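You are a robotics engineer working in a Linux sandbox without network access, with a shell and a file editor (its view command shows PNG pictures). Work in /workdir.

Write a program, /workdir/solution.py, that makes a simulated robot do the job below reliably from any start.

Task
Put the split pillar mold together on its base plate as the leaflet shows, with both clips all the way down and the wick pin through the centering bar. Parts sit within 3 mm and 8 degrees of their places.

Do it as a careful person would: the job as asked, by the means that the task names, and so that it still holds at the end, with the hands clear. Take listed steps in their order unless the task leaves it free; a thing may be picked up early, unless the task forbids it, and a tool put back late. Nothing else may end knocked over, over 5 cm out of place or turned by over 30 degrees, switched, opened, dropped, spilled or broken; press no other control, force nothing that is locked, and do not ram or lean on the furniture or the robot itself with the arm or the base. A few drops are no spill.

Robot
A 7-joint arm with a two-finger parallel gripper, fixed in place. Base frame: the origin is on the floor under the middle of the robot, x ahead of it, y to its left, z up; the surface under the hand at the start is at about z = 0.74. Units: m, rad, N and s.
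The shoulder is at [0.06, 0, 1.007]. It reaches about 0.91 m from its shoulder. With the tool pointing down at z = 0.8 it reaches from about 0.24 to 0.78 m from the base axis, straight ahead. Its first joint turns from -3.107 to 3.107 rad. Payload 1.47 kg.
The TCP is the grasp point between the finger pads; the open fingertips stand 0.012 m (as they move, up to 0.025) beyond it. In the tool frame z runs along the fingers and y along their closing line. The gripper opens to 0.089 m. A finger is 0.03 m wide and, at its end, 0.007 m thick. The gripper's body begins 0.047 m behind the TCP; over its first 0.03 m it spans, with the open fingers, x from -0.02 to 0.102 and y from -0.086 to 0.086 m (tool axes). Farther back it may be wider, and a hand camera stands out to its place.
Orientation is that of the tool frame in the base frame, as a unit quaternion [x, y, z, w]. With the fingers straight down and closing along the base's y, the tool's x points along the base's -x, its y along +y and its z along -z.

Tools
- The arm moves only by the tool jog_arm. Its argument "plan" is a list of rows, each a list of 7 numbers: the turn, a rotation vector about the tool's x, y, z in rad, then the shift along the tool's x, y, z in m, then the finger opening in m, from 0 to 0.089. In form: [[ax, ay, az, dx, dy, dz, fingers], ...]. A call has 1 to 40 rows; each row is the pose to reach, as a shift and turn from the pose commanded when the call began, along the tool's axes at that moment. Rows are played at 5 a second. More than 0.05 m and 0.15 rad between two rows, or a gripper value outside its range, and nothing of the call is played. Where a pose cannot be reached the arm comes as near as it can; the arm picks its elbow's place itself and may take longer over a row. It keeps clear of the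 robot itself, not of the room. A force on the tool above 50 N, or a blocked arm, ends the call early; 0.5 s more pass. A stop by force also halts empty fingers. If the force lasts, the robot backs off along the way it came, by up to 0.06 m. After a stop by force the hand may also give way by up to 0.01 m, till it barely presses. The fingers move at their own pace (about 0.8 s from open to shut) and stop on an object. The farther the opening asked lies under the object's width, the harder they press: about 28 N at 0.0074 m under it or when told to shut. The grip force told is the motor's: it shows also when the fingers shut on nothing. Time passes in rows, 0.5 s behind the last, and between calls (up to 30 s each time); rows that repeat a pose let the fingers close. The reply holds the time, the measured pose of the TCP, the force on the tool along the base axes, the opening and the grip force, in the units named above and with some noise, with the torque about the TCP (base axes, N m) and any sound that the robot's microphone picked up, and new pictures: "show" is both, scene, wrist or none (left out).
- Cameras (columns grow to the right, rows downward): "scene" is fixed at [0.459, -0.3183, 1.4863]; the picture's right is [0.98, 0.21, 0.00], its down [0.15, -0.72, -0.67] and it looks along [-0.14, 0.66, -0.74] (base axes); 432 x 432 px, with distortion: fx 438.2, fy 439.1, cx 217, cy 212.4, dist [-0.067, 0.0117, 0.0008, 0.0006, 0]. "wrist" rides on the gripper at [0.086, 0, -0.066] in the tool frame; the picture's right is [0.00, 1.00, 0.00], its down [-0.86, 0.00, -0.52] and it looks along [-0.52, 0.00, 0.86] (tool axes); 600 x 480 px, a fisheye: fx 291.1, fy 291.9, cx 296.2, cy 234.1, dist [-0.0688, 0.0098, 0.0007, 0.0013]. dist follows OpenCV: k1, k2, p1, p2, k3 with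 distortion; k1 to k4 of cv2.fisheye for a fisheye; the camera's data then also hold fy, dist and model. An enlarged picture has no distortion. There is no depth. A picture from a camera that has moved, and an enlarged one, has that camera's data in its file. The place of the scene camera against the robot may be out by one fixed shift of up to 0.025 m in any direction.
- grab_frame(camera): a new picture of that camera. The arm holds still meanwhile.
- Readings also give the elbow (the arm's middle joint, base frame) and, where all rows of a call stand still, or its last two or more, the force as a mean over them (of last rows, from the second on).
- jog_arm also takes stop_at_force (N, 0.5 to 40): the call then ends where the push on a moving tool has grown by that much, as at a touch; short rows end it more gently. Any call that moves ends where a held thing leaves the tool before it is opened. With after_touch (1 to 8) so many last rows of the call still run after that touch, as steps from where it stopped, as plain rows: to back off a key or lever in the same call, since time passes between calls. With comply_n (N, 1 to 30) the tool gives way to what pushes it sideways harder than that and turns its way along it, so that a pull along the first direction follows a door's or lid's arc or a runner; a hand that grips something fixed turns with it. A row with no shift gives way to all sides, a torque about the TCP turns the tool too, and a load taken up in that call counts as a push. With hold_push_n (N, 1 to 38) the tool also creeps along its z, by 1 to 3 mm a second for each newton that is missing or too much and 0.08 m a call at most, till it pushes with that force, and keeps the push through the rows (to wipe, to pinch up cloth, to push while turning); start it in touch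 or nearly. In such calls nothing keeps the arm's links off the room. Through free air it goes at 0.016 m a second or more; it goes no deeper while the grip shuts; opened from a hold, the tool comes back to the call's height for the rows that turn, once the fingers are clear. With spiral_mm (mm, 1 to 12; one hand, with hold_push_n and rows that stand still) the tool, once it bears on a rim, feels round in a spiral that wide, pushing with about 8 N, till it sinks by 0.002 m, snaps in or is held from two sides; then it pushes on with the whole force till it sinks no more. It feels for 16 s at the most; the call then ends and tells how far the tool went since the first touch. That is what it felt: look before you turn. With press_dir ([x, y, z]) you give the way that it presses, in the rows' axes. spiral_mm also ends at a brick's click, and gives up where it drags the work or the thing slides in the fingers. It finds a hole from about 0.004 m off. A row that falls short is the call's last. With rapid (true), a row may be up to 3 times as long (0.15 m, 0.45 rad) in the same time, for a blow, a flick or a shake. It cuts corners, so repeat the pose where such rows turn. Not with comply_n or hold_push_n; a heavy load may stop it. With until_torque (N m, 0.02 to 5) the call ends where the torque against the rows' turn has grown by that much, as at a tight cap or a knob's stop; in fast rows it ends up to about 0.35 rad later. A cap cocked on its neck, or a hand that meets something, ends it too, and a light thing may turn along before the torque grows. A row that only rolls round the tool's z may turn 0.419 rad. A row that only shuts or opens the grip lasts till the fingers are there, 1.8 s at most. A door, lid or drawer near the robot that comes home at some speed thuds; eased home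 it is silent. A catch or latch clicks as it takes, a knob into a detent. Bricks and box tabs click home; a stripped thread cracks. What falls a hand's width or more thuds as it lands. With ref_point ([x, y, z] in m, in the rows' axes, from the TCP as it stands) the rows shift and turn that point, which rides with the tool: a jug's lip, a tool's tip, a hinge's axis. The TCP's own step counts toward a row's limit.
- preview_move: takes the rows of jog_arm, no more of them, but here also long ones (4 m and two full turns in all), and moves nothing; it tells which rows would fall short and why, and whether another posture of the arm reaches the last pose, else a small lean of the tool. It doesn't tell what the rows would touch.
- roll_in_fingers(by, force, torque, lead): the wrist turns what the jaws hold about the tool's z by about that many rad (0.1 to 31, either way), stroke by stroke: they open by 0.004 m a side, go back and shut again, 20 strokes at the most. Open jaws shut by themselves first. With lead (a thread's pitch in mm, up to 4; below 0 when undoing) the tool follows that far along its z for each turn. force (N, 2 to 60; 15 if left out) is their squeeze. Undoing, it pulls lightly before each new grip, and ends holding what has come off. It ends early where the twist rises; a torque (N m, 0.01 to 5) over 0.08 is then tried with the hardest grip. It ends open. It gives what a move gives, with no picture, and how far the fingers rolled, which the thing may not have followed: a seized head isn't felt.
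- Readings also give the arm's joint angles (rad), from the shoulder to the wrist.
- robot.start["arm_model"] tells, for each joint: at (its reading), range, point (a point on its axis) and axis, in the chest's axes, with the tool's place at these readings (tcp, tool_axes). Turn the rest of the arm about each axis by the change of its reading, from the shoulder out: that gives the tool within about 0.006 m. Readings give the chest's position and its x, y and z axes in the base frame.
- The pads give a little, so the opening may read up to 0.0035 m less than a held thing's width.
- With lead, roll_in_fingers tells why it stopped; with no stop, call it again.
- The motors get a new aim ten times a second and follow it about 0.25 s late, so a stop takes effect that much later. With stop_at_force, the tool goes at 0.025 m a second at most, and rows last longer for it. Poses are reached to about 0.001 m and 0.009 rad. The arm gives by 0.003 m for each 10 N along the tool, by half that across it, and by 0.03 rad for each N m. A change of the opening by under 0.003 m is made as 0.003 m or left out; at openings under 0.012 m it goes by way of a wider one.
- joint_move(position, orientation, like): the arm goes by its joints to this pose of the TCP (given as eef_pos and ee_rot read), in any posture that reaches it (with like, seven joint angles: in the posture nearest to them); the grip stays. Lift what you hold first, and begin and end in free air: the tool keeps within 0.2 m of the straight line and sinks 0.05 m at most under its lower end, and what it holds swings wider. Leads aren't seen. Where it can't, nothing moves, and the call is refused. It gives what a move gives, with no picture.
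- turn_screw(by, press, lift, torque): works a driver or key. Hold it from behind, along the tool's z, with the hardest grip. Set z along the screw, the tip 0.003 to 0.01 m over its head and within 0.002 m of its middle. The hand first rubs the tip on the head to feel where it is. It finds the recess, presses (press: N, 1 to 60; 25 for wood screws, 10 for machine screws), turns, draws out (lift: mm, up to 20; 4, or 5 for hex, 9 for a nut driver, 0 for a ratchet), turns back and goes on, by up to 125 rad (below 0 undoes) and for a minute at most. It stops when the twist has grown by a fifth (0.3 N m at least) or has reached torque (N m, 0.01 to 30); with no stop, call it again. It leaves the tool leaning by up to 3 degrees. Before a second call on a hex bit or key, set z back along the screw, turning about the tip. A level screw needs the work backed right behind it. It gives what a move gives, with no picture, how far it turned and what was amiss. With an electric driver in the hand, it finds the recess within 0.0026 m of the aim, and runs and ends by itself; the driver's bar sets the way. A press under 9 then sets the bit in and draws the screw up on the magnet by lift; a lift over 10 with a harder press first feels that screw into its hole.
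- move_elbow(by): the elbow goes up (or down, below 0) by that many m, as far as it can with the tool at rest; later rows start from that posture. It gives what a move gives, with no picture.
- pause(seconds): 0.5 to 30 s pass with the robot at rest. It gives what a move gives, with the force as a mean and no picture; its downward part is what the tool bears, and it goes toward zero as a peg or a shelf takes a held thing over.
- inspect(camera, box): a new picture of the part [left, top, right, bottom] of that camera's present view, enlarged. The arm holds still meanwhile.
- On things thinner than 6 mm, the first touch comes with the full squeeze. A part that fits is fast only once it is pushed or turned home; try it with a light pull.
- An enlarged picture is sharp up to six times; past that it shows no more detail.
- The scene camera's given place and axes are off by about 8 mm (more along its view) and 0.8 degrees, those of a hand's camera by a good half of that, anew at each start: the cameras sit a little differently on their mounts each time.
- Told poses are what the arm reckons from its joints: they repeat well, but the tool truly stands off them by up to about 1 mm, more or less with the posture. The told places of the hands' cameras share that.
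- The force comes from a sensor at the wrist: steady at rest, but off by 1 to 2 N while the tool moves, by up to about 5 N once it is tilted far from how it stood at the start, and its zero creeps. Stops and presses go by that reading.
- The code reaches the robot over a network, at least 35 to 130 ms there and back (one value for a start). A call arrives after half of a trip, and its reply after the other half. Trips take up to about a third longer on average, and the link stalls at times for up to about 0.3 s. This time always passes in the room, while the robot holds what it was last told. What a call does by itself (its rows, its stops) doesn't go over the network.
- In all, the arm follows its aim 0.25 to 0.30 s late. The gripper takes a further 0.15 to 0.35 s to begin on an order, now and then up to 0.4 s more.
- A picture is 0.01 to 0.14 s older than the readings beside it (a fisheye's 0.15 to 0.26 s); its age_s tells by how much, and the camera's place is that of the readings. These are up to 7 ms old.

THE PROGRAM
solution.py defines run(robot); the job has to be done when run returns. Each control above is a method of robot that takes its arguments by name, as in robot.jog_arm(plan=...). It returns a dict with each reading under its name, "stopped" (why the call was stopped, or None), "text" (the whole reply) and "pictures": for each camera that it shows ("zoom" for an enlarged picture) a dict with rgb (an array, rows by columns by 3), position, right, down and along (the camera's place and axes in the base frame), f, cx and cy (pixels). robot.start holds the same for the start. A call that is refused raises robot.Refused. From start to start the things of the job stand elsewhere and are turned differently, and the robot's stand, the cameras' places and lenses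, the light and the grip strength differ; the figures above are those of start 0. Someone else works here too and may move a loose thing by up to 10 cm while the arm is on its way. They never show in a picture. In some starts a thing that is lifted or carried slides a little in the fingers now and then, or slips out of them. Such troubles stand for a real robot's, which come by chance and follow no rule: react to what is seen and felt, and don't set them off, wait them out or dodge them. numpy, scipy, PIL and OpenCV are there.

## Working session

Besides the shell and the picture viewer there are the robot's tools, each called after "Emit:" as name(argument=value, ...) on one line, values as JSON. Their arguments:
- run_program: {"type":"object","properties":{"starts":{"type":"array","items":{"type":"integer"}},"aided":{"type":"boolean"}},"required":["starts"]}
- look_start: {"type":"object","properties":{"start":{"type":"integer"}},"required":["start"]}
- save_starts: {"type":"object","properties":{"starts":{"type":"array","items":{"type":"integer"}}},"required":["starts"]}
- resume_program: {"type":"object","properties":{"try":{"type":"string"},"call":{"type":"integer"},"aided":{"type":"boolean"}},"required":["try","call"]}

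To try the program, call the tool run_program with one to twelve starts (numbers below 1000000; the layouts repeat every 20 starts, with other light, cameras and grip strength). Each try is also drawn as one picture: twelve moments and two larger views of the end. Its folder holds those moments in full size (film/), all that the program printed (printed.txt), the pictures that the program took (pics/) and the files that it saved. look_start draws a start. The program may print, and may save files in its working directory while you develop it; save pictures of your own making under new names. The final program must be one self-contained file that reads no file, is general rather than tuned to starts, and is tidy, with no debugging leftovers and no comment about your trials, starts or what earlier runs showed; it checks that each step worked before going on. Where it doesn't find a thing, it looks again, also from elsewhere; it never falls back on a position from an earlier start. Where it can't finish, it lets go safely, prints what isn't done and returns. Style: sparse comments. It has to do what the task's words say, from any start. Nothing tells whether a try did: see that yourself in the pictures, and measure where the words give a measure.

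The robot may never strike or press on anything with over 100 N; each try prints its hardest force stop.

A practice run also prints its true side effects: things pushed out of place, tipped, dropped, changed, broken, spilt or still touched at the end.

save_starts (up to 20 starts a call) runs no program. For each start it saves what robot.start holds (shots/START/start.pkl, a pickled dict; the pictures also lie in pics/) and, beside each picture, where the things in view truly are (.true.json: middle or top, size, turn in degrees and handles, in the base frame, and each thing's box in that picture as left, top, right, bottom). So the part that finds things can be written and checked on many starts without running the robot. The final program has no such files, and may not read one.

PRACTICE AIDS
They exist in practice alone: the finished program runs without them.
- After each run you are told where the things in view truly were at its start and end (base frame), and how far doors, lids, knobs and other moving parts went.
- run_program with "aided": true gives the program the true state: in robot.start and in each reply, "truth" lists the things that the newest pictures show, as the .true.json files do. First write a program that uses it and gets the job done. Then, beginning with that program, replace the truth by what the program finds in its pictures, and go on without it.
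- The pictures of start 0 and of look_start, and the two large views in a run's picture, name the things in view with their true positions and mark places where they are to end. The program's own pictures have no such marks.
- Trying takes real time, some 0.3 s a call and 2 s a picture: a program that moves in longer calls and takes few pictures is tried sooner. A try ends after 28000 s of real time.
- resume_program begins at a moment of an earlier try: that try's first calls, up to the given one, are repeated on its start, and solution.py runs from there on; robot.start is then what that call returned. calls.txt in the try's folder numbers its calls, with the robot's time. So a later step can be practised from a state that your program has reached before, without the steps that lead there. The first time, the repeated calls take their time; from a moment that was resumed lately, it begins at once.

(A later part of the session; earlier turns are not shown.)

Emit:
run_program(starts=[20,21,22,24,25,26])

```text
start 20: the program ran to its end; ended at 331 s after 233 calls; force stops 0; side effects: none; picture: runs/022_start20/film.png
truly, at the start (base frame, m): mold base plate middle [0.394, 0.378, 0.75], turned -147.0 degrees; mold seal middle [0.195, 0.315, 0.748], turned -1.0 degrees; wick pin middle [0.597, 0.264, 0.82], turned -56.0 degrees; mold half middle [0.24, 0.456, 0.79], turned -23.0 degrees; mold half middle [0.546, 0.179, 0.79], turned 87.0 degrees; mold clip middle [0.349, 0.194, 0.769], turned -90.0 degrees; mold clip middle [0.178, 0.495, 0.769], turned 143.0 degrees; pouring collar middle [0.119, 0.563, 0.754], turned 176.0 degrees; centering bar middle [0.626, 0.057, 0.748], turned -110.0 degrees; wick pin holder middle [0.597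, 0.264, 0.751], turned -56.0 degrees; pillar mold leaflet middle [0.468, 0.639, 0.873], turned -44.0 degrees
truly, at the end (base frame, m): mold base plate middle [0.394, 0.378, 0.75], turned -147.0 degrees; mold seal middle [0.394, 0.378, 0.761], turned 2.0 degrees; wick pin middle [0.394, 0.377, 0.827], turned -50.0 degrees; mold half middle [0.239, 0.455, 0.79], turned -23.0 degrees; mold half middle [0.388, 0.388, 0.803], turned 33.0 degrees; mold clip middle [0.349, 0.194, 0.769], turned -90.0 degrees; mold clip middle [0.178, 0.495, 0.769], turned 143.0 degrees; pouring collar middle [0.119, 0.563, 0.754], turned 176.0 degrees; centering bar middle [0.626, 0.057, 0.748], turned -110.0 degrees; pillar mold leaflet middle [0.468, 0.639, 0.873], turned -44.0 degrees
Stopped: the half does not go into its place
Not in place: half, clip, clip, collar, centering bar
 | real 403 s

start 21: the program ran to its end; ended at 351 s after 283 calls; force stops 0; side effects: none; picture: runs/022_start21/film.png
truly, at the start (base frame, m): mold base plate middle [0.395, 0.257, 0.75], turned -140.0 degrees; mold seal middle [0.269, 0.424, 0.748], turned 81.0 degrees; wick pin middle [0.605, 0.349, 0.82], turned -41.0 degrees; mold half middle [0.352, 0.385, 0.79], turned -42.0 degrees; mold half middle [0.658, 0.151, 0.79], turned 141.0 degrees; mold clip middle [0.355, 0.163, 0.769], turned -25.0 degrees; mold clip middle [0.254, 0.542, 0.769], turned 137.0 degrees; pouring collar middle [0.219, 0.612, 0.754], turned -125.0 degrees; centering bar middle [0.532, 0.111, 0.748], turned -7.0 degrees; pillar mold leaflet middle [0.475, 0.634, 0.873], turned -50.0 degrees; fall candle middle [-0.045, 0.719, 0.824], turned -41.0 degrees
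truly, at the end (base frame, m): mold base plate middle [0.395, 0.257, 0.75], turned -140.0 degrees; wick pin middle [0.395, 0.257, 0.827], turned -45.0 degrees; mold half middle [0.388, 0.267, 0.803], turned 41.0 degrees; mold half middle [0.404, 0.248, 0.803], turned -139.0 degrees; mold clip middle [0.37, 0.236, 0.8], turned -140.0 degrees; mold clip middle [0.422, 0.279, 0.8], turned 40.0 degrees; pouring collar middle [0.396, 0.257, 0.856], turned -120.0 degrees; centering bar middle [0.395, 0.258, 0.871], turned 40.0 degrees; wick pin holder middle [0.605, 0.349, 0.751], turned -41.0 degrees; pillar mold leaflet middle [0.475, 0.634, 0.873], turned -50.0 degrees
The mold is put together.
 | real 448 s

start 22: the program ran to its end; ended at 344 s after 258 calls; force stops 0; side effects: none; picture: runs/022_start22/film.png
truly, at the start (base frame, m): mold base plate middle [0.373, 0.152, 0.75], turned 150.0 degrees; mold seal middle [0.581, 0.039, 0.748], turned -47.0 degrees; wick pin middle [0.488, -0.034, 0.82], turned -115.0 degrees; mold half middle [0.498, 0.262, 0.79], turned -94.0 degrees; mold half middle [0.463, -0.267, 0.79], turned 95.0 degrees; mold clip middle [0.435, -0.109, 0.769], turned -75.0 degrees; mold clip middle [0.307, 0.32, 0.769], turned 98.0 degrees; pouring collar middle [0.514, 0.166, 0.754], turned -119.0 degrees; centering bar middle [0.393, 0.003, 0.748], turned 51.0 degrees; wick pin holder middle [0.488, -0.034, 0.751], turned -115.0 degrees; sample candle pair middle [0.77, -0.12, 0.834], turned 90.0 degrees
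truly, at the end (base frame, m): mold base plate middle [0.373, 0.152, 0.75], turned 150.0 degrees; wick pin middle [0.373, 0.152, 0.827], turned -107.0 degrees; mold half middle [0.379, 0.163, 0.803], turned -29.0 degrees; mold half middle [0.368, 0.141, 0.803], turned 151.0 degrees; mold clip middle [0.344, 0.168, 0.8], turned 150.0 degrees; pouring collar middle [0.373, 0.152, 0.856], turned -109.0 degrees; centering bar middle [0.372, 0.151, 0.871], turned -30.0 degrees; wick pin holder middle [0.488, -0.034, 0.751], turned -115.0 degrees; pillar mold leaflet middle [0.746, 0.263, 0.873], turned -89.0 degrees
The mold is put together.
 | real 419 s

start 24: the program ran to its end; ended at 431 s after 355 calls; force stops 0; side effects: none; picture: runs/022_start24/film.png
truly, at the start (base frame, m): mold base plate middle [0.341, 0.288, 0.75], turned 105.0 degrees; mold seal middle [0.24, 0.641, 0.748], turned -163.0 degrees; wick pin middle [0.463, 0.416, 0.82], turned -79.0 degrees; mold half middle [0.263, 0.432, 0.79], turned 1.0 degrees; mold half middle [0.658, 0.229, 0.79], turned 115.0 degrees; mold clip middle [0.483, 0.269, 0.769], turned -63.0 degrees; mold clip middle [0.182, 0.466, 0.769], turned 123.0 degrees; pouring collar middle [0.115, 0.418, 0.754], turned -124.0 degrees; centering bar middle [0.502, 0.049, 0.748], turned 177.0 degrees
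truly, at the end (base frame, m): mold base plate middle [0.341, 0.288, 0.75], turned 105.0 degrees; wick pin middle [0.342, 0.288, 0.827], turned -79.0 degrees; mold half middle [0.354, 0.291, 0.803], turned -78.0 degrees; mold half middle [0.33, 0.286, 0.803], turned 102.0 degrees; mold clip middle [0.348, 0.255, 0.8], turned -78.0 degrees; mold clip middle [0.335, 0.321, 0.8], turned 102.0 degrees; pouring collar middle [0.258, 0.378, 0.769], turned 165.0 degrees; centering bar middle [0.502, 0.049, 0.748], turned 177.0 degrees
Stopped: the collar was not found
Not in place: collar, centering bar
TRAVEL FAILED; NOT HELD collar; TRAVEL FAILED; TRAVEL FAILED; TRAVEL FAILED; TRAVEL FAILED | real 486 s

start 25: the program ran to its end; ended at 270 s after 263 calls; force stops 0; side effects: none; picture: runs/022_start25/film.png
truly, at the start (base frame, m): mold base plate middle [0.429, -0.024, 0.75], turned -14.0 degrees; mold seal middle [0.358, 0.114, 0.748], turned -131.0 degrees; wick pin middle [0.648, -0.159, 0.82], turned -86.0 degrees; mold half middle [0.452, 0.099, 0.79], turned -62.0 degrees; mold half middle [0.618, -0.306, 0.79], turned 99.0 degrees; mold clip middle [0.445, -0.254, 0.769], turned -66.0 degrees; mold clip middle [0.452, 0.252, 0.769], turned 89.0 degrees; pouring collar middle [0.569, 0.291, 0.754], turned 10.0 degrees; centering bar middle [0.328, -0.037, 0.748], turned 90.0 degrees; wick pin holder middle [0.648, -0.159, 0.751], turned -86.0 degrees; pillar mold leaflet middle [0.731, 0.123, 0.873], turned -94.0 degrees
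truly, at the end (base frame, m): mold base plate middle [0.429, -0.024, 0.75], turned -14.0 degrees; wick pin middle [0.411, -0.122, 0.757], turned 160.0 degrees; mold half middle [0.424, -0.001, 0.779], turned -21.0 degrees; mold half middle [0.413, -0.095, 0.762], turned 166.0 degrees; mold clip middle [0.445, -0.254, 0.769], turned -66.0 degrees; mold clip middle [0.452, 0.252, 0.769], turned 89.0 degrees; pouring collar middle [0.569, 0.291, 0.754], turned 10.0 degrees; centering bar middle [0.328, -0.037, 0.748], turned 90.0 degrees
Stopped: the half was not found
Not in place: half, clip, clip, collar, centering bar
wick pin short 2.1; STOP 182s  the held thing left the tool; th; NOT HELD half; TRAVEL FAILED; TRAVEL FAILED; TRAVEL FAILED; TRAVEL FAILED; TRAVEL FAILED; TRAVEL FAILED | real 320 s

start 26: the program ran to its end; ended at 298 s after 279 calls; force stops 0; side effects: none; picture: runs/022_start26/film.png
truly, at the start (base frame, m): mold base plate middle [0.214, 0.46, 0.75], turned -47.0 degrees; mold seal middle [0.176, 0.327, 0.748], turned 68.0 degrees; wick pin middle [0.426, 0.31, 0.82], turned -22.0 degrees; mold half middle [0.344, 0.509, 0.79], turned -40.0 degrees; mold half middle [0.618, 0.222, 0.79], turned 118.0 degrees; mold clip middle [0.275, 0.26, 0.769], turned -71.0 degrees; mold clip middle [0.162, 0.605, 0.769], turned 170.0 degrees; pouring collar middle [0.304, 0.372, 0.754], turned 7.0 degrees; centering bar middle [0.52, 0.264, 0.748], turned -130.0 degrees; wick pin holder middle [0.426, 0.31, 0.751], turned -22.0 degrees
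truly, at the end (base frame, m): mold base plate middle [0.214, 0.46, 0.75], turned -47.0 degrees; mold clip middle [0.275, 0.26, 0.769], turned -71.0 degrees; pouring collar middle [0.304, 0.372, 0.754], turned 7.0 degrees; centering bar middle [0.52, 0.264, 0.748], turned -130.0 degrees
Stopped: the half was not found
Not in place: half, clip, clip, collar, centering bar
TRAVEL FAILED; TRAVEL FAILED; UNSEEN IN SEAT half; TRAVEL FAILED; TRAVEL FAILED; TRAVEL FAILED; TRAVEL FAILED; TRAVEL FAILED; TRAVEL FAILED; TRAVEL FAILED; TRAVEL FAILED; TRAVEL FAILED; TRAVEL FAILED; TRAVEL FAILED; TRAVEL FAILED | real 345 s
```

```bash
cd /workdir/runs; echo == 20; sed -n '/---- half/,$p' 022_start20/trace.txt | cut -c1-140 | head -44; echo == 24; sed -n '/---- collar/,$p' 022_start24/trace.txt | cut -c1-220 | head -14
```

```text
== 20
  134 choose ---- half cost 1.2 lean 0.0
  143 see half True [558.5 178.8 740. ] 87.2 #35 0.73/235 0.73/235
  145 see half True [558.6 178.9 740. ] 87.2 #36 0.71/235 0.71/235
  146 move True z 0.8512 F [-0.2, -0.3, -0.1] o 0.0619  
  150 see_held True o 0.0490 at [-11.8   0.1 111.5] tilt [0.3 0.1] bias -0.7 #37 0.71/188
  156 see_held True o 0.0490 at [-12.1   0.  111.5] tilt [0.4 0.1] bias -0.2 #38 0.69/188
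  158 see_held True o 0.0490 at [-12.    0.  111.5] tilt [0.4 0.1] bias 0.1 #39 0.58/188
  158 see base plate True [394.  378.8 740. ] 32.8 #40 0.80/104 0.80/104
  159 move False z 0.8645 F [0.2, -0.2, 0.5] o 0.0490 stopped in row 18: the force on the tool changed by as much as was ask 
  154 insert half short -0.1
  168 see base plate True [393.7 379.3 740. ] 32.8 #41 0.66/142 0.66/142
  167 inspect_seat half [ 0.2  0.2  0.9 -0.2 -0.   0. ] #42 0.49/233 0.50/233
  154 place ok
  168 choose ---- half cost 1.3 lean 0.0
  173 see half True [234.7 445.6 740. ] -23.1 #43 0.72/235 0.72/235
  174 see half True [234.5 445.5 740. ] -23.1 #44 0.69/236 0.69/235
  176 move True z 0.8513 F [-0.2, -0.2, 0.1] o 0.0619  
  179 see_held True o 0.0490 at [-15.4  -0.1 111.5] tilt [0.  0.2] bias -0.9 #45 0.70/189
  186 see_held True o 0.0490 at [-15.4  -0.  111.4] tilt [0.  0.1] bias -0.1 #46 0.63/188
  188 see_held True o 0.0475 at [-11.6   1.  107. ] tilt [-2.3 -0.4] bias 1.4 #47 0.45/186 0.39/183 0.20/187 0.12/175 0.09/185 0.07/168
  188 see base plate True [394.2 379.  740. ] 32.9 #48 0.82/100 0.82/100
  188 see_held True o 0.0475 at [-11.7   1.1 107.1] tilt [-2.3 -0.4] bias 1.1 #49 0.44/184 0.44/185 0.21/185 0.28/175 0.16/182 0.09/167
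  190 see_held True o 0.0475 at [-10.7   0.1 107. ] tilt [-3.2  0.1] bias 5.8 #50 0.64/189
  190 see base plate True [394.1 379.2 740. ] 32.9 #51 0.83/102 0.83/102
  191 move False z 0.9643 F [-0.2, -0.6, 0.1] o 0.0475 stopped in row 5: the force on the tool changed by as much as was aske 
  193 see_held True o 0.0475 at [-10.7   0.3 107.3] tilt [-3.4 -0.1] bias 5.5 #52 0.63/190
  194 see_held True o 0.0475 at [-11.    0.3 107.7] tilt [-3.4 -0.1] bias 5.0 #53 0.63/190
  194 see base plate True [394.3 379.4 740. ] 32.9 #54 0.80/111 0.80/111
  196 move True z 0.8826 F [0.0, -0.5, -1.1] o 0.0475  
  203 move False z 0.8646 F [-0.1, -0.8, 0.2] o 0.0475 stopped in row 12: the force on the tool changed by as much as was ask 
  211 see_held True o 0.0475 at [ -8.2   0.4 107.8] tilt [-5.3 -0.1] bias 4.8 #55 0.64/193
  212 see_held True o 0.0475 at [ -8.5   0.3 108.1] tilt [-5.3 -0.1] bias 4.4 #56 0.64/193
  212 see base plate True [394.1 379.3 740. ] 32.9 #57 0.80/110 0.80/110
  214 move True z 0.8823 F [-0.3, -0.6, -1.4] o 0.0475  
  221 move False z 0.8757 F [0.0, -0.7, -1.2] o 0.0475 stopped in row 5: the force on the tool changed by as much as was aske 
  227 see_held True o 0.0475 at [ -4.8   0.5 107.9] tilt [-7.7 -0.2] bias 4.3 #58 0.63/196
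  229 see_held True o 0.0475 at [ -5.    0.5 108.2] tilt [-7.7 -0.2] bias 4.0 #59 0.63/198
  229 see base plate True [394.3 379.3 740. ] 32.8 #60 0.82/110 0.82/110
  230 move True z 0.8833 F [0.1, -0.5, -1.5] o 0.0475  
  237 move False z 0.8751 F [-0.1, -0.8, -1.3] o 0.0475 stopped in row 6: the force on the tool changed by as much as was aske 
  244 see_held True o 0.0475 at [ -3.3   1.2 108. ] tilt [-8.9 -0.6] bias 3.9 #61 0.63/197
  245 see_held True o 0.0475 at [ -3.4   1.2 108.2] tilt [-8.9 -0.7] bias 3.6 #62 0.63/198
  245 see base plate True [393.8 379.  740. ] 32.9 #63 0.81/110 0.81/110
  246 move True z 0.8831 F [0.1, -0.4, -1.6] o 0.0475  
== 24
  308 choose ---- collar cost 0.0 lean 0.0
  312 see collar True [115.3 417.5 740. ] -12.0 #73 0.55/165 0.60/165
  314 see collar True [115.1 417.4 740. ] -3.1 #74 0.57/166 0.58/166
  316 move True z 0.7771 F [0.1, 0.0, 0.1] o 0.0720  
  320 see_held True o 0.0572 at [-0.1 -0.9 37.5] tilt [-0.1 -0. ] bias -2.0 #75 0.77/126
  323 travel TRAVEL FAILED [340.4 290.2 957.5] -19.9 the held thing left the tool; the commanded pose is now the measured one
  332 see_held NOT HELD collar o 0.0000 at [-0.1 -0.9 37.5] tilt [-0.1 -0. ] bias -2.0 #75 0.77/126
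  323 insert lost
  343 detect collar None
  368 detect collar None
jump refused it found no way there; nothing moved [-0.202, -0.44, -0.005, 2.409, -0.005, 0.635, 0.003] [-0.7 -0.8 -0.   2.6 -0.   0.7  0. ]
  368 travel TRAVEL FAILED [ 360.3 -232.7 1060. ] 142.2 None
jump refused it found no way there; nothing moved [-0.37, -0.204, -0.014, 1.962, -0.002, 1.381, 0.003] [-0.7 -0.8 -0.   2.6 -0.   0.7  0. ]
  371 travel TRAVEL FAILED [ 360.3 -232.7 1060. ] 142.2 None
```

```bash
cd /workdir/runs; echo == 25; sed -n '/---- wick/,$p' 022_start25/trace.txt | grep -v detect | cut -c1-170 | head -42; echo == 26; sed -n '/---- seal/,$p' 022_start26/trace.txt | grep -v "detect\|see_held True\|see base plate True" | cut -c1-200 | head -40
```

```text
== 25
   96 choose ---- wick pin cost 0.0 lean 0.0
  106 see wick pin True [ 647.6 -158.5  754. ] -0.2 #27 0.63/163 0.63/163
  107 see wick pin True [ 647.8 -158.7  754. ] 1.9 #28 0.66/164 0.66/163
  108 move True z 0.8756 F [-0.1, 0.2, 0.0] o 0.0265  
  113 see_held True o 0.0039 at [  0.4  -0.1 121.8] tilt [ 0. -0.] bias -0.3 #29 0.62/130
  120 see_held True o 0.0039 at [  1.   -0.1 137.4] tilt [-0.2 -0. ] bias -0.4 #30 0.34/131 0.64/139
  122 see_held True o 0.0039 at [  0.9  -0.1 137.7] tilt [-0.2 -0. ] bias 0.3 #31 0.66/139
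  122 see base plate True [429.2 -24.1 740. ] 165.8 #32 0.81/141 0.81/141
  123 move False z 0.9008 F [0.1, -0.3, 0.0] o 0.0039 stopped in row 12: the force on the tool changed by as much as was ask 
  117 insert wick pin short 2.1
  130 see base plate True [429.2 -24.1 740. ] 165.7 #33 0.81/144 0.81/144
  129 inspect_seat wick pin [0.2 0.1 1.3 0.1 0.  0.3] #34 0.71/163 0.71/163
  117 place ok
  130 choose ---- half cost 1.2 lean 0.0
  136 see half True [ 630.5 -304.8  740. ] 99.1 #35 0.70/235 0.70/235
  138 see half True [ 630.2 -304.3  740. ] 99.1 #36 0.66/236 0.66/236
  139 move True z 0.8517 F [0.0, -0.3, 0.0] o 0.0619  
  143 see_held True o 0.0489 at [-11.8  -0.4 112. ] tilt [-0.1  0.1] bias -0.7 #37 0.65/192
  150 see_held True o 0.0489 at [-11.6  -0.3 111.8] tilt [-0.2  0.1] bias 0.1 #38 0.66/190
  152 see_held True o 0.0489 at [-11.7  -0.3 111.8] tilt [-0.2  0.1] bias 0.2 #39 0.55/190
  152 see base plate True [429.5 -24.2 740. ] 165.8 #40 0.82/105 0.82/105
  154 move False z 0.8648 F [-0.1, -0.2, 0.1] o 0.0489 stopped in row 18: the force on the tool changed by as much as was ask 
  147 insert half short 0.0
  162 see base plate True [429.4 -24.  740. ] 165.8 #41 0.68/141 0.68/141
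  161 inspect_seat half [-0.8  0.5  0.4  0.3 -0.   0.1] #42 0.52/236 0.52/236
  147 place ok
  162 choose ---- half cost 1.2 lean 0.0
  168 see half True [440.8  92.5 740. ] -62.2 #43 0.68/235 0.68/235
  170 see half True [441.1  92.6 740. ] -62.2 #44 0.66/237 0.66/237
  171 move True z 0.8514 F [0.3, -0.3, -0.1] o 0.0619  
  174 see_held True o 0.0489 at [-15.3  -0.1 111.4] tilt [-0.2  0. ] bias -0.7 #45 0.63/192
  180 see_held True o 0.0481 at [-12.5  -0.3 108.8] tilt [-2. -0.] bias 3.7 #46 0.65/194
  180 move False z 0.9715 F [0.3, -0.4, -0.3] o 0.0380 stopped in row 5: the held thing left the tool; the commanded pose is  
  182 see_held NOT HELD half o 0.0380 at [-12.5  -0.3 108.8] tilt [-2. -0.] bias 3.7 #46 0.65/194
  178 insert lost
jump refused it found no way there; nothing moved [-1.58, -0.754, -0.03, 2.616, -0.033, 0.738, 0.024] [-1.3 -0.8 -0.   2.6 -0.   0.7  0. ]
  218 travel TRAVEL FAILED [ 155.8 -367.7 1060. ] 104.6 None
jump refused it found no way there; nothing moved [-1.365, -0.202, -0.017, 1.958, -0.007, 1.384, 0.007] [-1.3 -0.8 -0.   2.6 -0.   0.7  0. ]
  219 travel TRAVEL FAILED [ 155.8 -367.7 1060. ] 104.6 None
jump refused it found no way there; nothing moved [-1.365, -0.202, -0.017, 1.958, -0.007, 1.384, 0.007] [-1.  -0.8 -0.   2.6 -0.   0.7  0. ]
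  219 travel TRAVEL FAILED [ 260.2 -322.9 1060. ] 121.8 None
jump refused it found no way there; nothing moved [-1.145, -0.201, 0.007, 1.958, -0.002, 1.384, 0.005] [-1.  -0.8 -0.   2.6 -0.   0.7  0. ]
== 26
   40 choose ---- seal cost 0.0 lean 0.0
   56 see seal True [176.3 326.8 740. ] 0.6 #17 0.77/98 0.77/98
   57 see seal True [176.5 326.9 740. ] -10.5 #18 0.75/98 0.75/100
   59 move True z 0.7721 F [0.0, 0.0, 0.4] o 0.0559  
   71 move False z 0.7878 F [-0.8, 0.3, -0.5] o 0.0393 stopped in row 11: the force on the tool changed by as much as was ask 
   66 insert seal short 2.1
   80 move False z 0.7962 F [-0.1, 0.0, -0.1] o 0.0204 stopped in row 10: the force on the tool changed by as much as was ask 
   80 push F [-1.3 -1.8 18.7]
   77 press press seal -0.4
  101 inspect_seat seal [ 1.2  0.1  2.1 -0.1  0.4  0. ] #24 0.87/98 0.87/98
   66 place ok
  102 choose ---- wick pin cost 0.0 lean 0.0
  108 see wick pin True [425.6 310.4 754. ] -5.0 #25 0.64/164 0.64/164
  109 see wick pin True [425.4 310.5 754. ] -7.1 #26 0.66/163 0.66/163
  110 move True z 0.8754 F [0.0, -0.4, 0.2] o 0.0257  
  124 move False z 0.8822 F [0.2, -0.3, 0.8] o 0.0041 stopped in row 12: the force on the tool changed by as much as was ask 
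  119 insert wick pin short 0.8
  130 inspect_seat wick pin [0.3 0.  1.6 0.3 0.2 0.1] #32 0.69/164 0.68/164
  119 place ok
  132 choose ---- half cost 1.9 lean 0.0
  137 see half True [629.  228.2 740. ] 118.0 #33 0.70/235 0.70/235
  139 see half True [629.2 227.9 740. ] 118.0 #34 0.70/236 0.70/236
  140 move True z 0.8511 F [-0.2, -0.4, 0.2] o 0.0621  
  159 move False z 0.8643 F [-0.1, -0.3, 0.4] o 0.0488 stopped in row 18: the force on the tool changed by as much as was ask 
  148 insert half short 0.4
  166 inspect_seat half [-0.   0.3  0.3  0.2  0.1 -0.3] #40 0.53/235 0.56/235
  148 place ok
  168 choose ---- half cost 3.5 lean 0.0
  173 see half True [336.6 499.6 740. ] -39.9 #41 0.70/188 0.70/188
  175 see half True [336.1 499.6 740. ] -39.9 #42 0.65/189 0.65/189
  176 move True z 0.8512 F [-0.2, -0.4, 0.3] o 0.0621  
  188 move True z 0.8876 F [-0.5, -0.3, -0.7] o 0.0488  
  195 move False z 0.8645 F [-0.2, 0.0, 0.4] o 0.0488 stopped in row 14: the force on the tool changed by as much as was ask 
  184 insert half short 0.1
  202 inspect_seat half UNSEEN IN SEAT half #52 0.40/203 0.40/203
jump refused it found no way there; nothing moved [1.637, -0.574, 0.047, 2.506, 0.038, 0.672, -0.023] [ 2.  -0.4  0.   2.4  0.   0.6 -0. ]
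  228 travel TRAVEL FAILED [-147.4  410.7 1060. ] -63.2 None
jump refused it found no way there; nothing moved [1.665, -0.202, 0.122, 1.958, 0.028, 1.384, -0.03] [ 2.  -0.4  0.   2.4  0.   0.6 -0. ]
  232 travel TRAVEL FAILED [-147.4  410.7 1060. ] -63.2 None
jump refused it found no way there; nothing moved [1.845, -0.754, 0.038, 2.615, 0.04, 0.742, -0.028] [ 2.2 -0.8  0.   2.6  0.   0.7 -0. ]
```

```bash
cd /workdir/dev; wc -l p*.py dbg.py; cat build.sh; cat p1_core.py p2_fit.py
```

```text
  118 p1_core.py
  157 p2_fit.py
  153 p3_shapes.py
  170 p4_arm.py
  134 p5_find.py
  522 p6_job.py
   66 dbg.py
 1320 total
#!/bin/bash
cd /workdir/dev
if [ "$1" = final ]; then cat p[0-9]_*.py > ../solution.py; else cat p[0-9]_*.py dbg.py > ../solution.py; fi
python3 -m py_compile ../solution.py && wc -l ../solution.py
"""Assembles the split pillar mold: seal, wick pin, two halves, two clips, collar, centering bar."""
import cv2
import numpy as np
from scipy.ndimage import gaussian_filter1d
from scipy.spatial.transform import Rotation

MM = 1e-3
PI = np.pi
UP = np.array([0.0, 0.0, 1.0])
TABLE = 0.74


# ---------------------------------------------------------------- poses

def pose(p=(0, 0, 0), R=None):
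    T = np.eye(4)
    T[:3, 3] = p
    if R is not None:
        T[:3, :3] = R
    return T


def turn(v):
    return cv2.Rodrigues(np.asarray(v, float))[0]


def rotvec(R):
    return Rotation.from_matrix(R[:3, :3]).as_rotvec()


def upright(x, y, z, yaw):
    return pose((x, y, z), turn((0, 0, yaw)))


def nudge(v):
    return pose(v[:3], turn(v[3:6]))


def inv(T):
    return pose(-T[:3, :3].T @ T[:3, 3], T[:3, :3].T)


def apply(T, P):
    return np.asarray(P, float) @ T[:3, :3].T + T[:3, 3]


def shifted(T, d):
    return pose(T[:3, 3] + d, T[:3, :3])


def yaw_of(T):
    return np.arctan2(T[1, 0] - T[0, 1], T[0, 0] + T[1, 1])


def wrap(a):
    return (a + PI) % (2 * PI) - PI


def hand(p, heading, pitch=0.0):
    """Tool pose with the fingers down and the camera looking along `heading`."""
    return pose(p, turn((0, 0, heading)) @ turn((0, pitch, 0)) @ np.diag([-1.0, 1.0, -1.0]))


def heading_of(T):
    return np.arctan2(-T[0, 1], T[1, 1])


# ---------------------------------------------------------------- pictures

class View:
    """A picture, the told pose of its camera and the pose and opening of the hand."""

    def __init__(self, pic, tool=None, opening=None):
        self.rgb = np.ascontiguousarray(pic['rgb'], np.uint8)
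        self.h, self.w = self.rgb.shape[:2]
        self.f = np.array([pic['f'], pic.get('fy', pic['f'])], float)
        self.c = np.array([pic['cx'], pic['cy']], float)
        self.dist = pic.get('dist')
        self.fisheye = pic.get('model') == 'fisheye'
        axes = np.stack([pic['right'], pic['down'], pic['along']], 1)
        self.told = pose(pic['position'], Rotation.from_matrix(axes).as_matrix())
        self.cam = self.told
        self.tool = tool
        self.opening = opening

    def pixels(self, Q):
        x, y, z = Q[..., 0], Q[..., 1], Q[..., 2]
        k = self.dist
        if self.fisheye:
            r = np.hypot(x, y) + 1e-12
            a = np.arctan2(r, z)
            b = a * a
            s = a * (1 + b * (k[0] + b * (k[1] + b * (k[2] + b * k[3])))) / r
            u, v = x * s, y * s
        else:
            z = np.maximum(z, 1e-3)
            u, v = x / z, y / z
            if k is not None:
                b = np.minimum(u * u + v * v, 2.0)
                s = 1 + b * (k[0] + b * (k[1] + b * k[4]))
                u, v = (u * s + 2 * k[2] * u * v + k[3] * (b + 2 * u * u),
                        v * s + k[2] * (b + 2 * v * v) + 2 * k[3] * u * v)
        return np.stack([u, v], -1) * self.f + self.c

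    def project(self, P):
        return self.pixels(apply(inv(self.cam), P))

    def inside(self, uv, margin=2):
        ok = ((uv[..., 0] > margin) & (uv[..., 0] < self.w - 1 - margin)
              & (uv[..., 1] > margin) & (uv[..., 1] < self.h - 1 - margin))
        if self.fisheye:
            ok &= np.linalg.norm(uv - self.c, axis=-1) < 0.96 * self.f[0]
        return ok

    def sample(self, uv):
        uv = uv.astype(np.float32)
        return cv2.remap(self.rgb.astype(np.float32), uv[..., 0], uv[..., 1], cv2.INTER_LINEAR,
                         borderMode=cv2.BORDER_REPLICATE)


# ---------------------------------------------------------------- fitting outlines to pictures

def hull(Q):
    """Indices of the outline of camera-frame points, and that outline on the plane z = 1."""
    xy = (Q[:, :2] / np.maximum(Q[:, 2:], 1e-3)).astype(np.float32)
    idx = cv2.convexHull(xy, returnPoints=False)[:, 0]
    return idx, xy[idx].astype(float)


def covered(Q, corners, margin):
    """Which camera-frame points lie within the outline of the convex body with these corners."""
    if corners[:, 2].max() < 0.01:
        return np.zeros(len(Q), bool)
    _, poly = hull(corners)
    side = np.roll(poly, -1, 0) - poly
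    out = np.stack([side[:, 1], -side[:, 0]], 1) / (np.linalg.norm(side, axis=1, keepdims=True) + 1e-12)
    depth = np.maximum(Q[:, 2], 1e-3)
    gap = (Q[:, :2] / depth[:, None]) @ out.T - (poly * out).sum(1)
    return gap.max(1) < margin / depth


def spread(line, step):
    """Evenly spaced points along a polyline, with its direction at each."""
    side = np.diff(line, axis=0)
    length = np.linalg.norm(side, axis=1) + 1e-12
    ends = np.cumsum(length)
    n = max(1, int(round(ends[-1] / step)))
    s = (np.arange(n) + 0.5) * ends[-1] / n
    k = np.searchsorted(ends, s)
    way = side[k] / length[k, None]
    return line[k + 1] - way * (ends[k] - s)[:, None], way


def edge_points(shape, T, blockers=()):
    """Points on the visible edges of a shape at the pose T in the camera's frame."""
    bodies = [apply(T, b.corners) for b in shape.bodies]
    found = []
    for i, body in enumerate(shape.bodies):
        if body.cue is None:
            continue
        idx, _ = hull(bodies[i])
        P, way = spread(body.corners[np.r_[idx, idx[0]]], shape.step)
        keep = np.ones(len(P), bool) if body.where is None else body.where(P, way)
        for j in body.behind:
            keep &= ~covered(apply(T, P), bodies[j], 0.3 * MM)
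        found.append((P[keep], way[keep], body.cue))
    eye = inv(T)[:3, 3]
    for line in shape.lines:
        P, way = spread(line.points, line.step or shape.step)
        keep = (eye - P) @ line.facing > 0.05 * np.linalg.norm(eye - P, axis=1)
        for j in line.behind:
            keep &= ~covered(apply(T, P), bodies[j], 0.3 * MM)
        found.append((P[keep], way[keep], line.cue))
    P = np.vstack([f[0] for f in found])
    way = np.vstack([f[1] for f in found])
    cue = np.vstack([np.tile(f[2], (len(f[0]), 1)) for f in found])
    keep = apply(T, P)[:, 2] > 0.02
    for corners in blockers:
        keep &= ~covered(apply(T, P), corners, 1.0 * MM)
    return P[keep], way[keep], cue[keep]


class Edges:
    """Candidate edges in one picture, searched across the edges of a shape."""
    KEEP = 4

    def __init__(self, view, shape, T, reach, blockers=()):
        P, way, cue = edge_points(shape, T, blockers)
        uv = view.pixels(apply(T, P))
        along = view.pixels(apply(T, P + way * 0.2 * MM)) - uv
        size = np.linalg.norm(along, axis=1)
        self.scale = view.f[0] / np.linalg.norm(apply(T, P), axis=1)
        ok = view.inside(uv, 4) & (size > 0.04 * MM * self.scale)
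        self.view, self.P, self.uv, self.scale, cue = view, P[ok], uv[ok], self.scale[ok], cue[ok]
        self.count = int(ok.sum())
        if not self.count:
            return
        along = along[ok] / size[ok, None]
        self.normal = np.stack([along[:, 1], -along[:, 0]], 1)
        pitch = max(0.5, np.median(self.scale) * 0.08 * MM)
        half = int(np.ceil(reach * np.median(self.scale) / pitch)) + 7
        s = np.arange(-half, half + 1) * pitch
        grid = self.uv[:, None] + s[None, :, None] * self.normal[:, None]
        sideways = np.clip(self.scale * 0.25 * MM, 0.7, 2.5)[:, None, None] * along[:, None]
        profile = view.sample(np.concatenate([grid + k * sideways for k in (-2, -1, 0, 1, 2)]))
        profile = profile.reshape(5, self.count, len(s), 3).mean(0)
        slope = gaussian_filter1d(profile, 2.0, axis=1, order=1, mode='nearest') * 7
        slope /= gaussian_filter1d(profile, 6.0, axis=1, mode='nearest') + 12
        signed = -np.einsum('nsc,nc->ns', slope, cue)
        tint = slope - slope.mean(2, keepdims=True)
        plain = np.sqrt(0.5 * slope.mean(2) ** 2 + 2 * (tint ** 2).sum(2))
        power = np.where(np.abs(cue).sum(1)[:, None] > 0, signed, plain)
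        a, b, c = power[:, :-2], power[:, 1:-1], power[:, 2:]
        peak = np.where((b > a) & (b >= c) & (b > 0.035) & view.inside(grid[:, 1:-1]), b, 0)
        peak[:, :3] = peak[:, -3:] = 0
        best = np.argsort(-peak, axis=1)[:, :self.KEEP]
        rows = np.arange(self.count)[:, None]
        bend = np.minimum((a - 2 * b + c)[rows, best], -1e-9)
        self.offset = s[1:-1][best] + np.clip(0.5 * (a - c)[rows, best] / bend, -1, 1) * pitch
        power = peak[rows, best]
        self.weight = power / (power + 0.08) * np.sqrt(power / (power[:, :1] + 1e-9))

    def moved(self, T):
        return ((self.view.pixels(apply(T, self.P)) - self.uv) * self.normal).sum(1)

    def match(self, T, width):
        """Distance in metres from each point to its likeliest candidate, and that one's weight."""
        miss = (self.offset - self.moved(T)[:, None]) / self.scale[:, None]
        like = self.weight * np.exp(-0.5 * (miss / width) ** 2)
        rows, k = np.arange(self.count), like.argmax(1)
        return miss[rows, k], like[rows, k]


class Fit:
    """Moves the parameters x, from zero, until the shapes lie on the edges in the pictures.

    sights(x) lists (view, shape, pose in the camera's frame, blockers); `play` is the
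    expected size of each parameter; `reach` is how far the edges may lie off at first.
    """

    def __init__(self, sights, play, reach, fine=0.25 * MM):
        play = np.asarray(play, float)
        x = np.zeros(len(play))
        width = reach / 2
        info = np.diag(play ** -2.0)
        for last in (False,) * 8 + (True,):
            last = last or width <= fine
            width = max(width, fine)
            edges = [Edges(v, s, T, 2.5 * width, b) for v, s, T, b in sights(x)]
            used = [i for i, e in enumerate(edges) if e.count]
            if not used:
                break
            for _ in range(6):
                now = sights(x)
                steps = [sights(x + d) for d in np.eye(len(x)) * 1e-5]
                J = np.vstack([np.stack([(edges[i].moved(s[i][2]) - edges[i].moved(now[i][2]))
                                         / edges[i].scale / 1e-5 for s in steps], 1) for i in used])
                miss, like = map(np.concatenate, zip(*[edges[i].match(now[i][2], width) for i in used]))
                W = like / (2 * width) ** 2
                info = J.T @ (J * W[:, None]) + np.diag(play ** -2.0)
                dx = np.linalg.solve(info, J.T @ (W * miss) - x / play ** 2)
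                x = x + dx
                if np.abs(J @ dx).max() < 0.05 * width:
                    break
            if last:
                break
            width *= 0.55
        self.x = x
        self.doubt = np.sqrt(np.diag(np.linalg.inv(info)))
        self.edges, self.seen, self.hits = edges, [], []
        for e, sight in zip(edges, sights(x)):
            self.seen.append(e.count)
            self.hits.append(e.match(sight[2], 1.6 * fine)[1] if e.count else np.zeros(0))
        self.count = sum(self.seen)
        self.score = float(np.concatenate(self.hits).mean()) if self.count else 0.0
```

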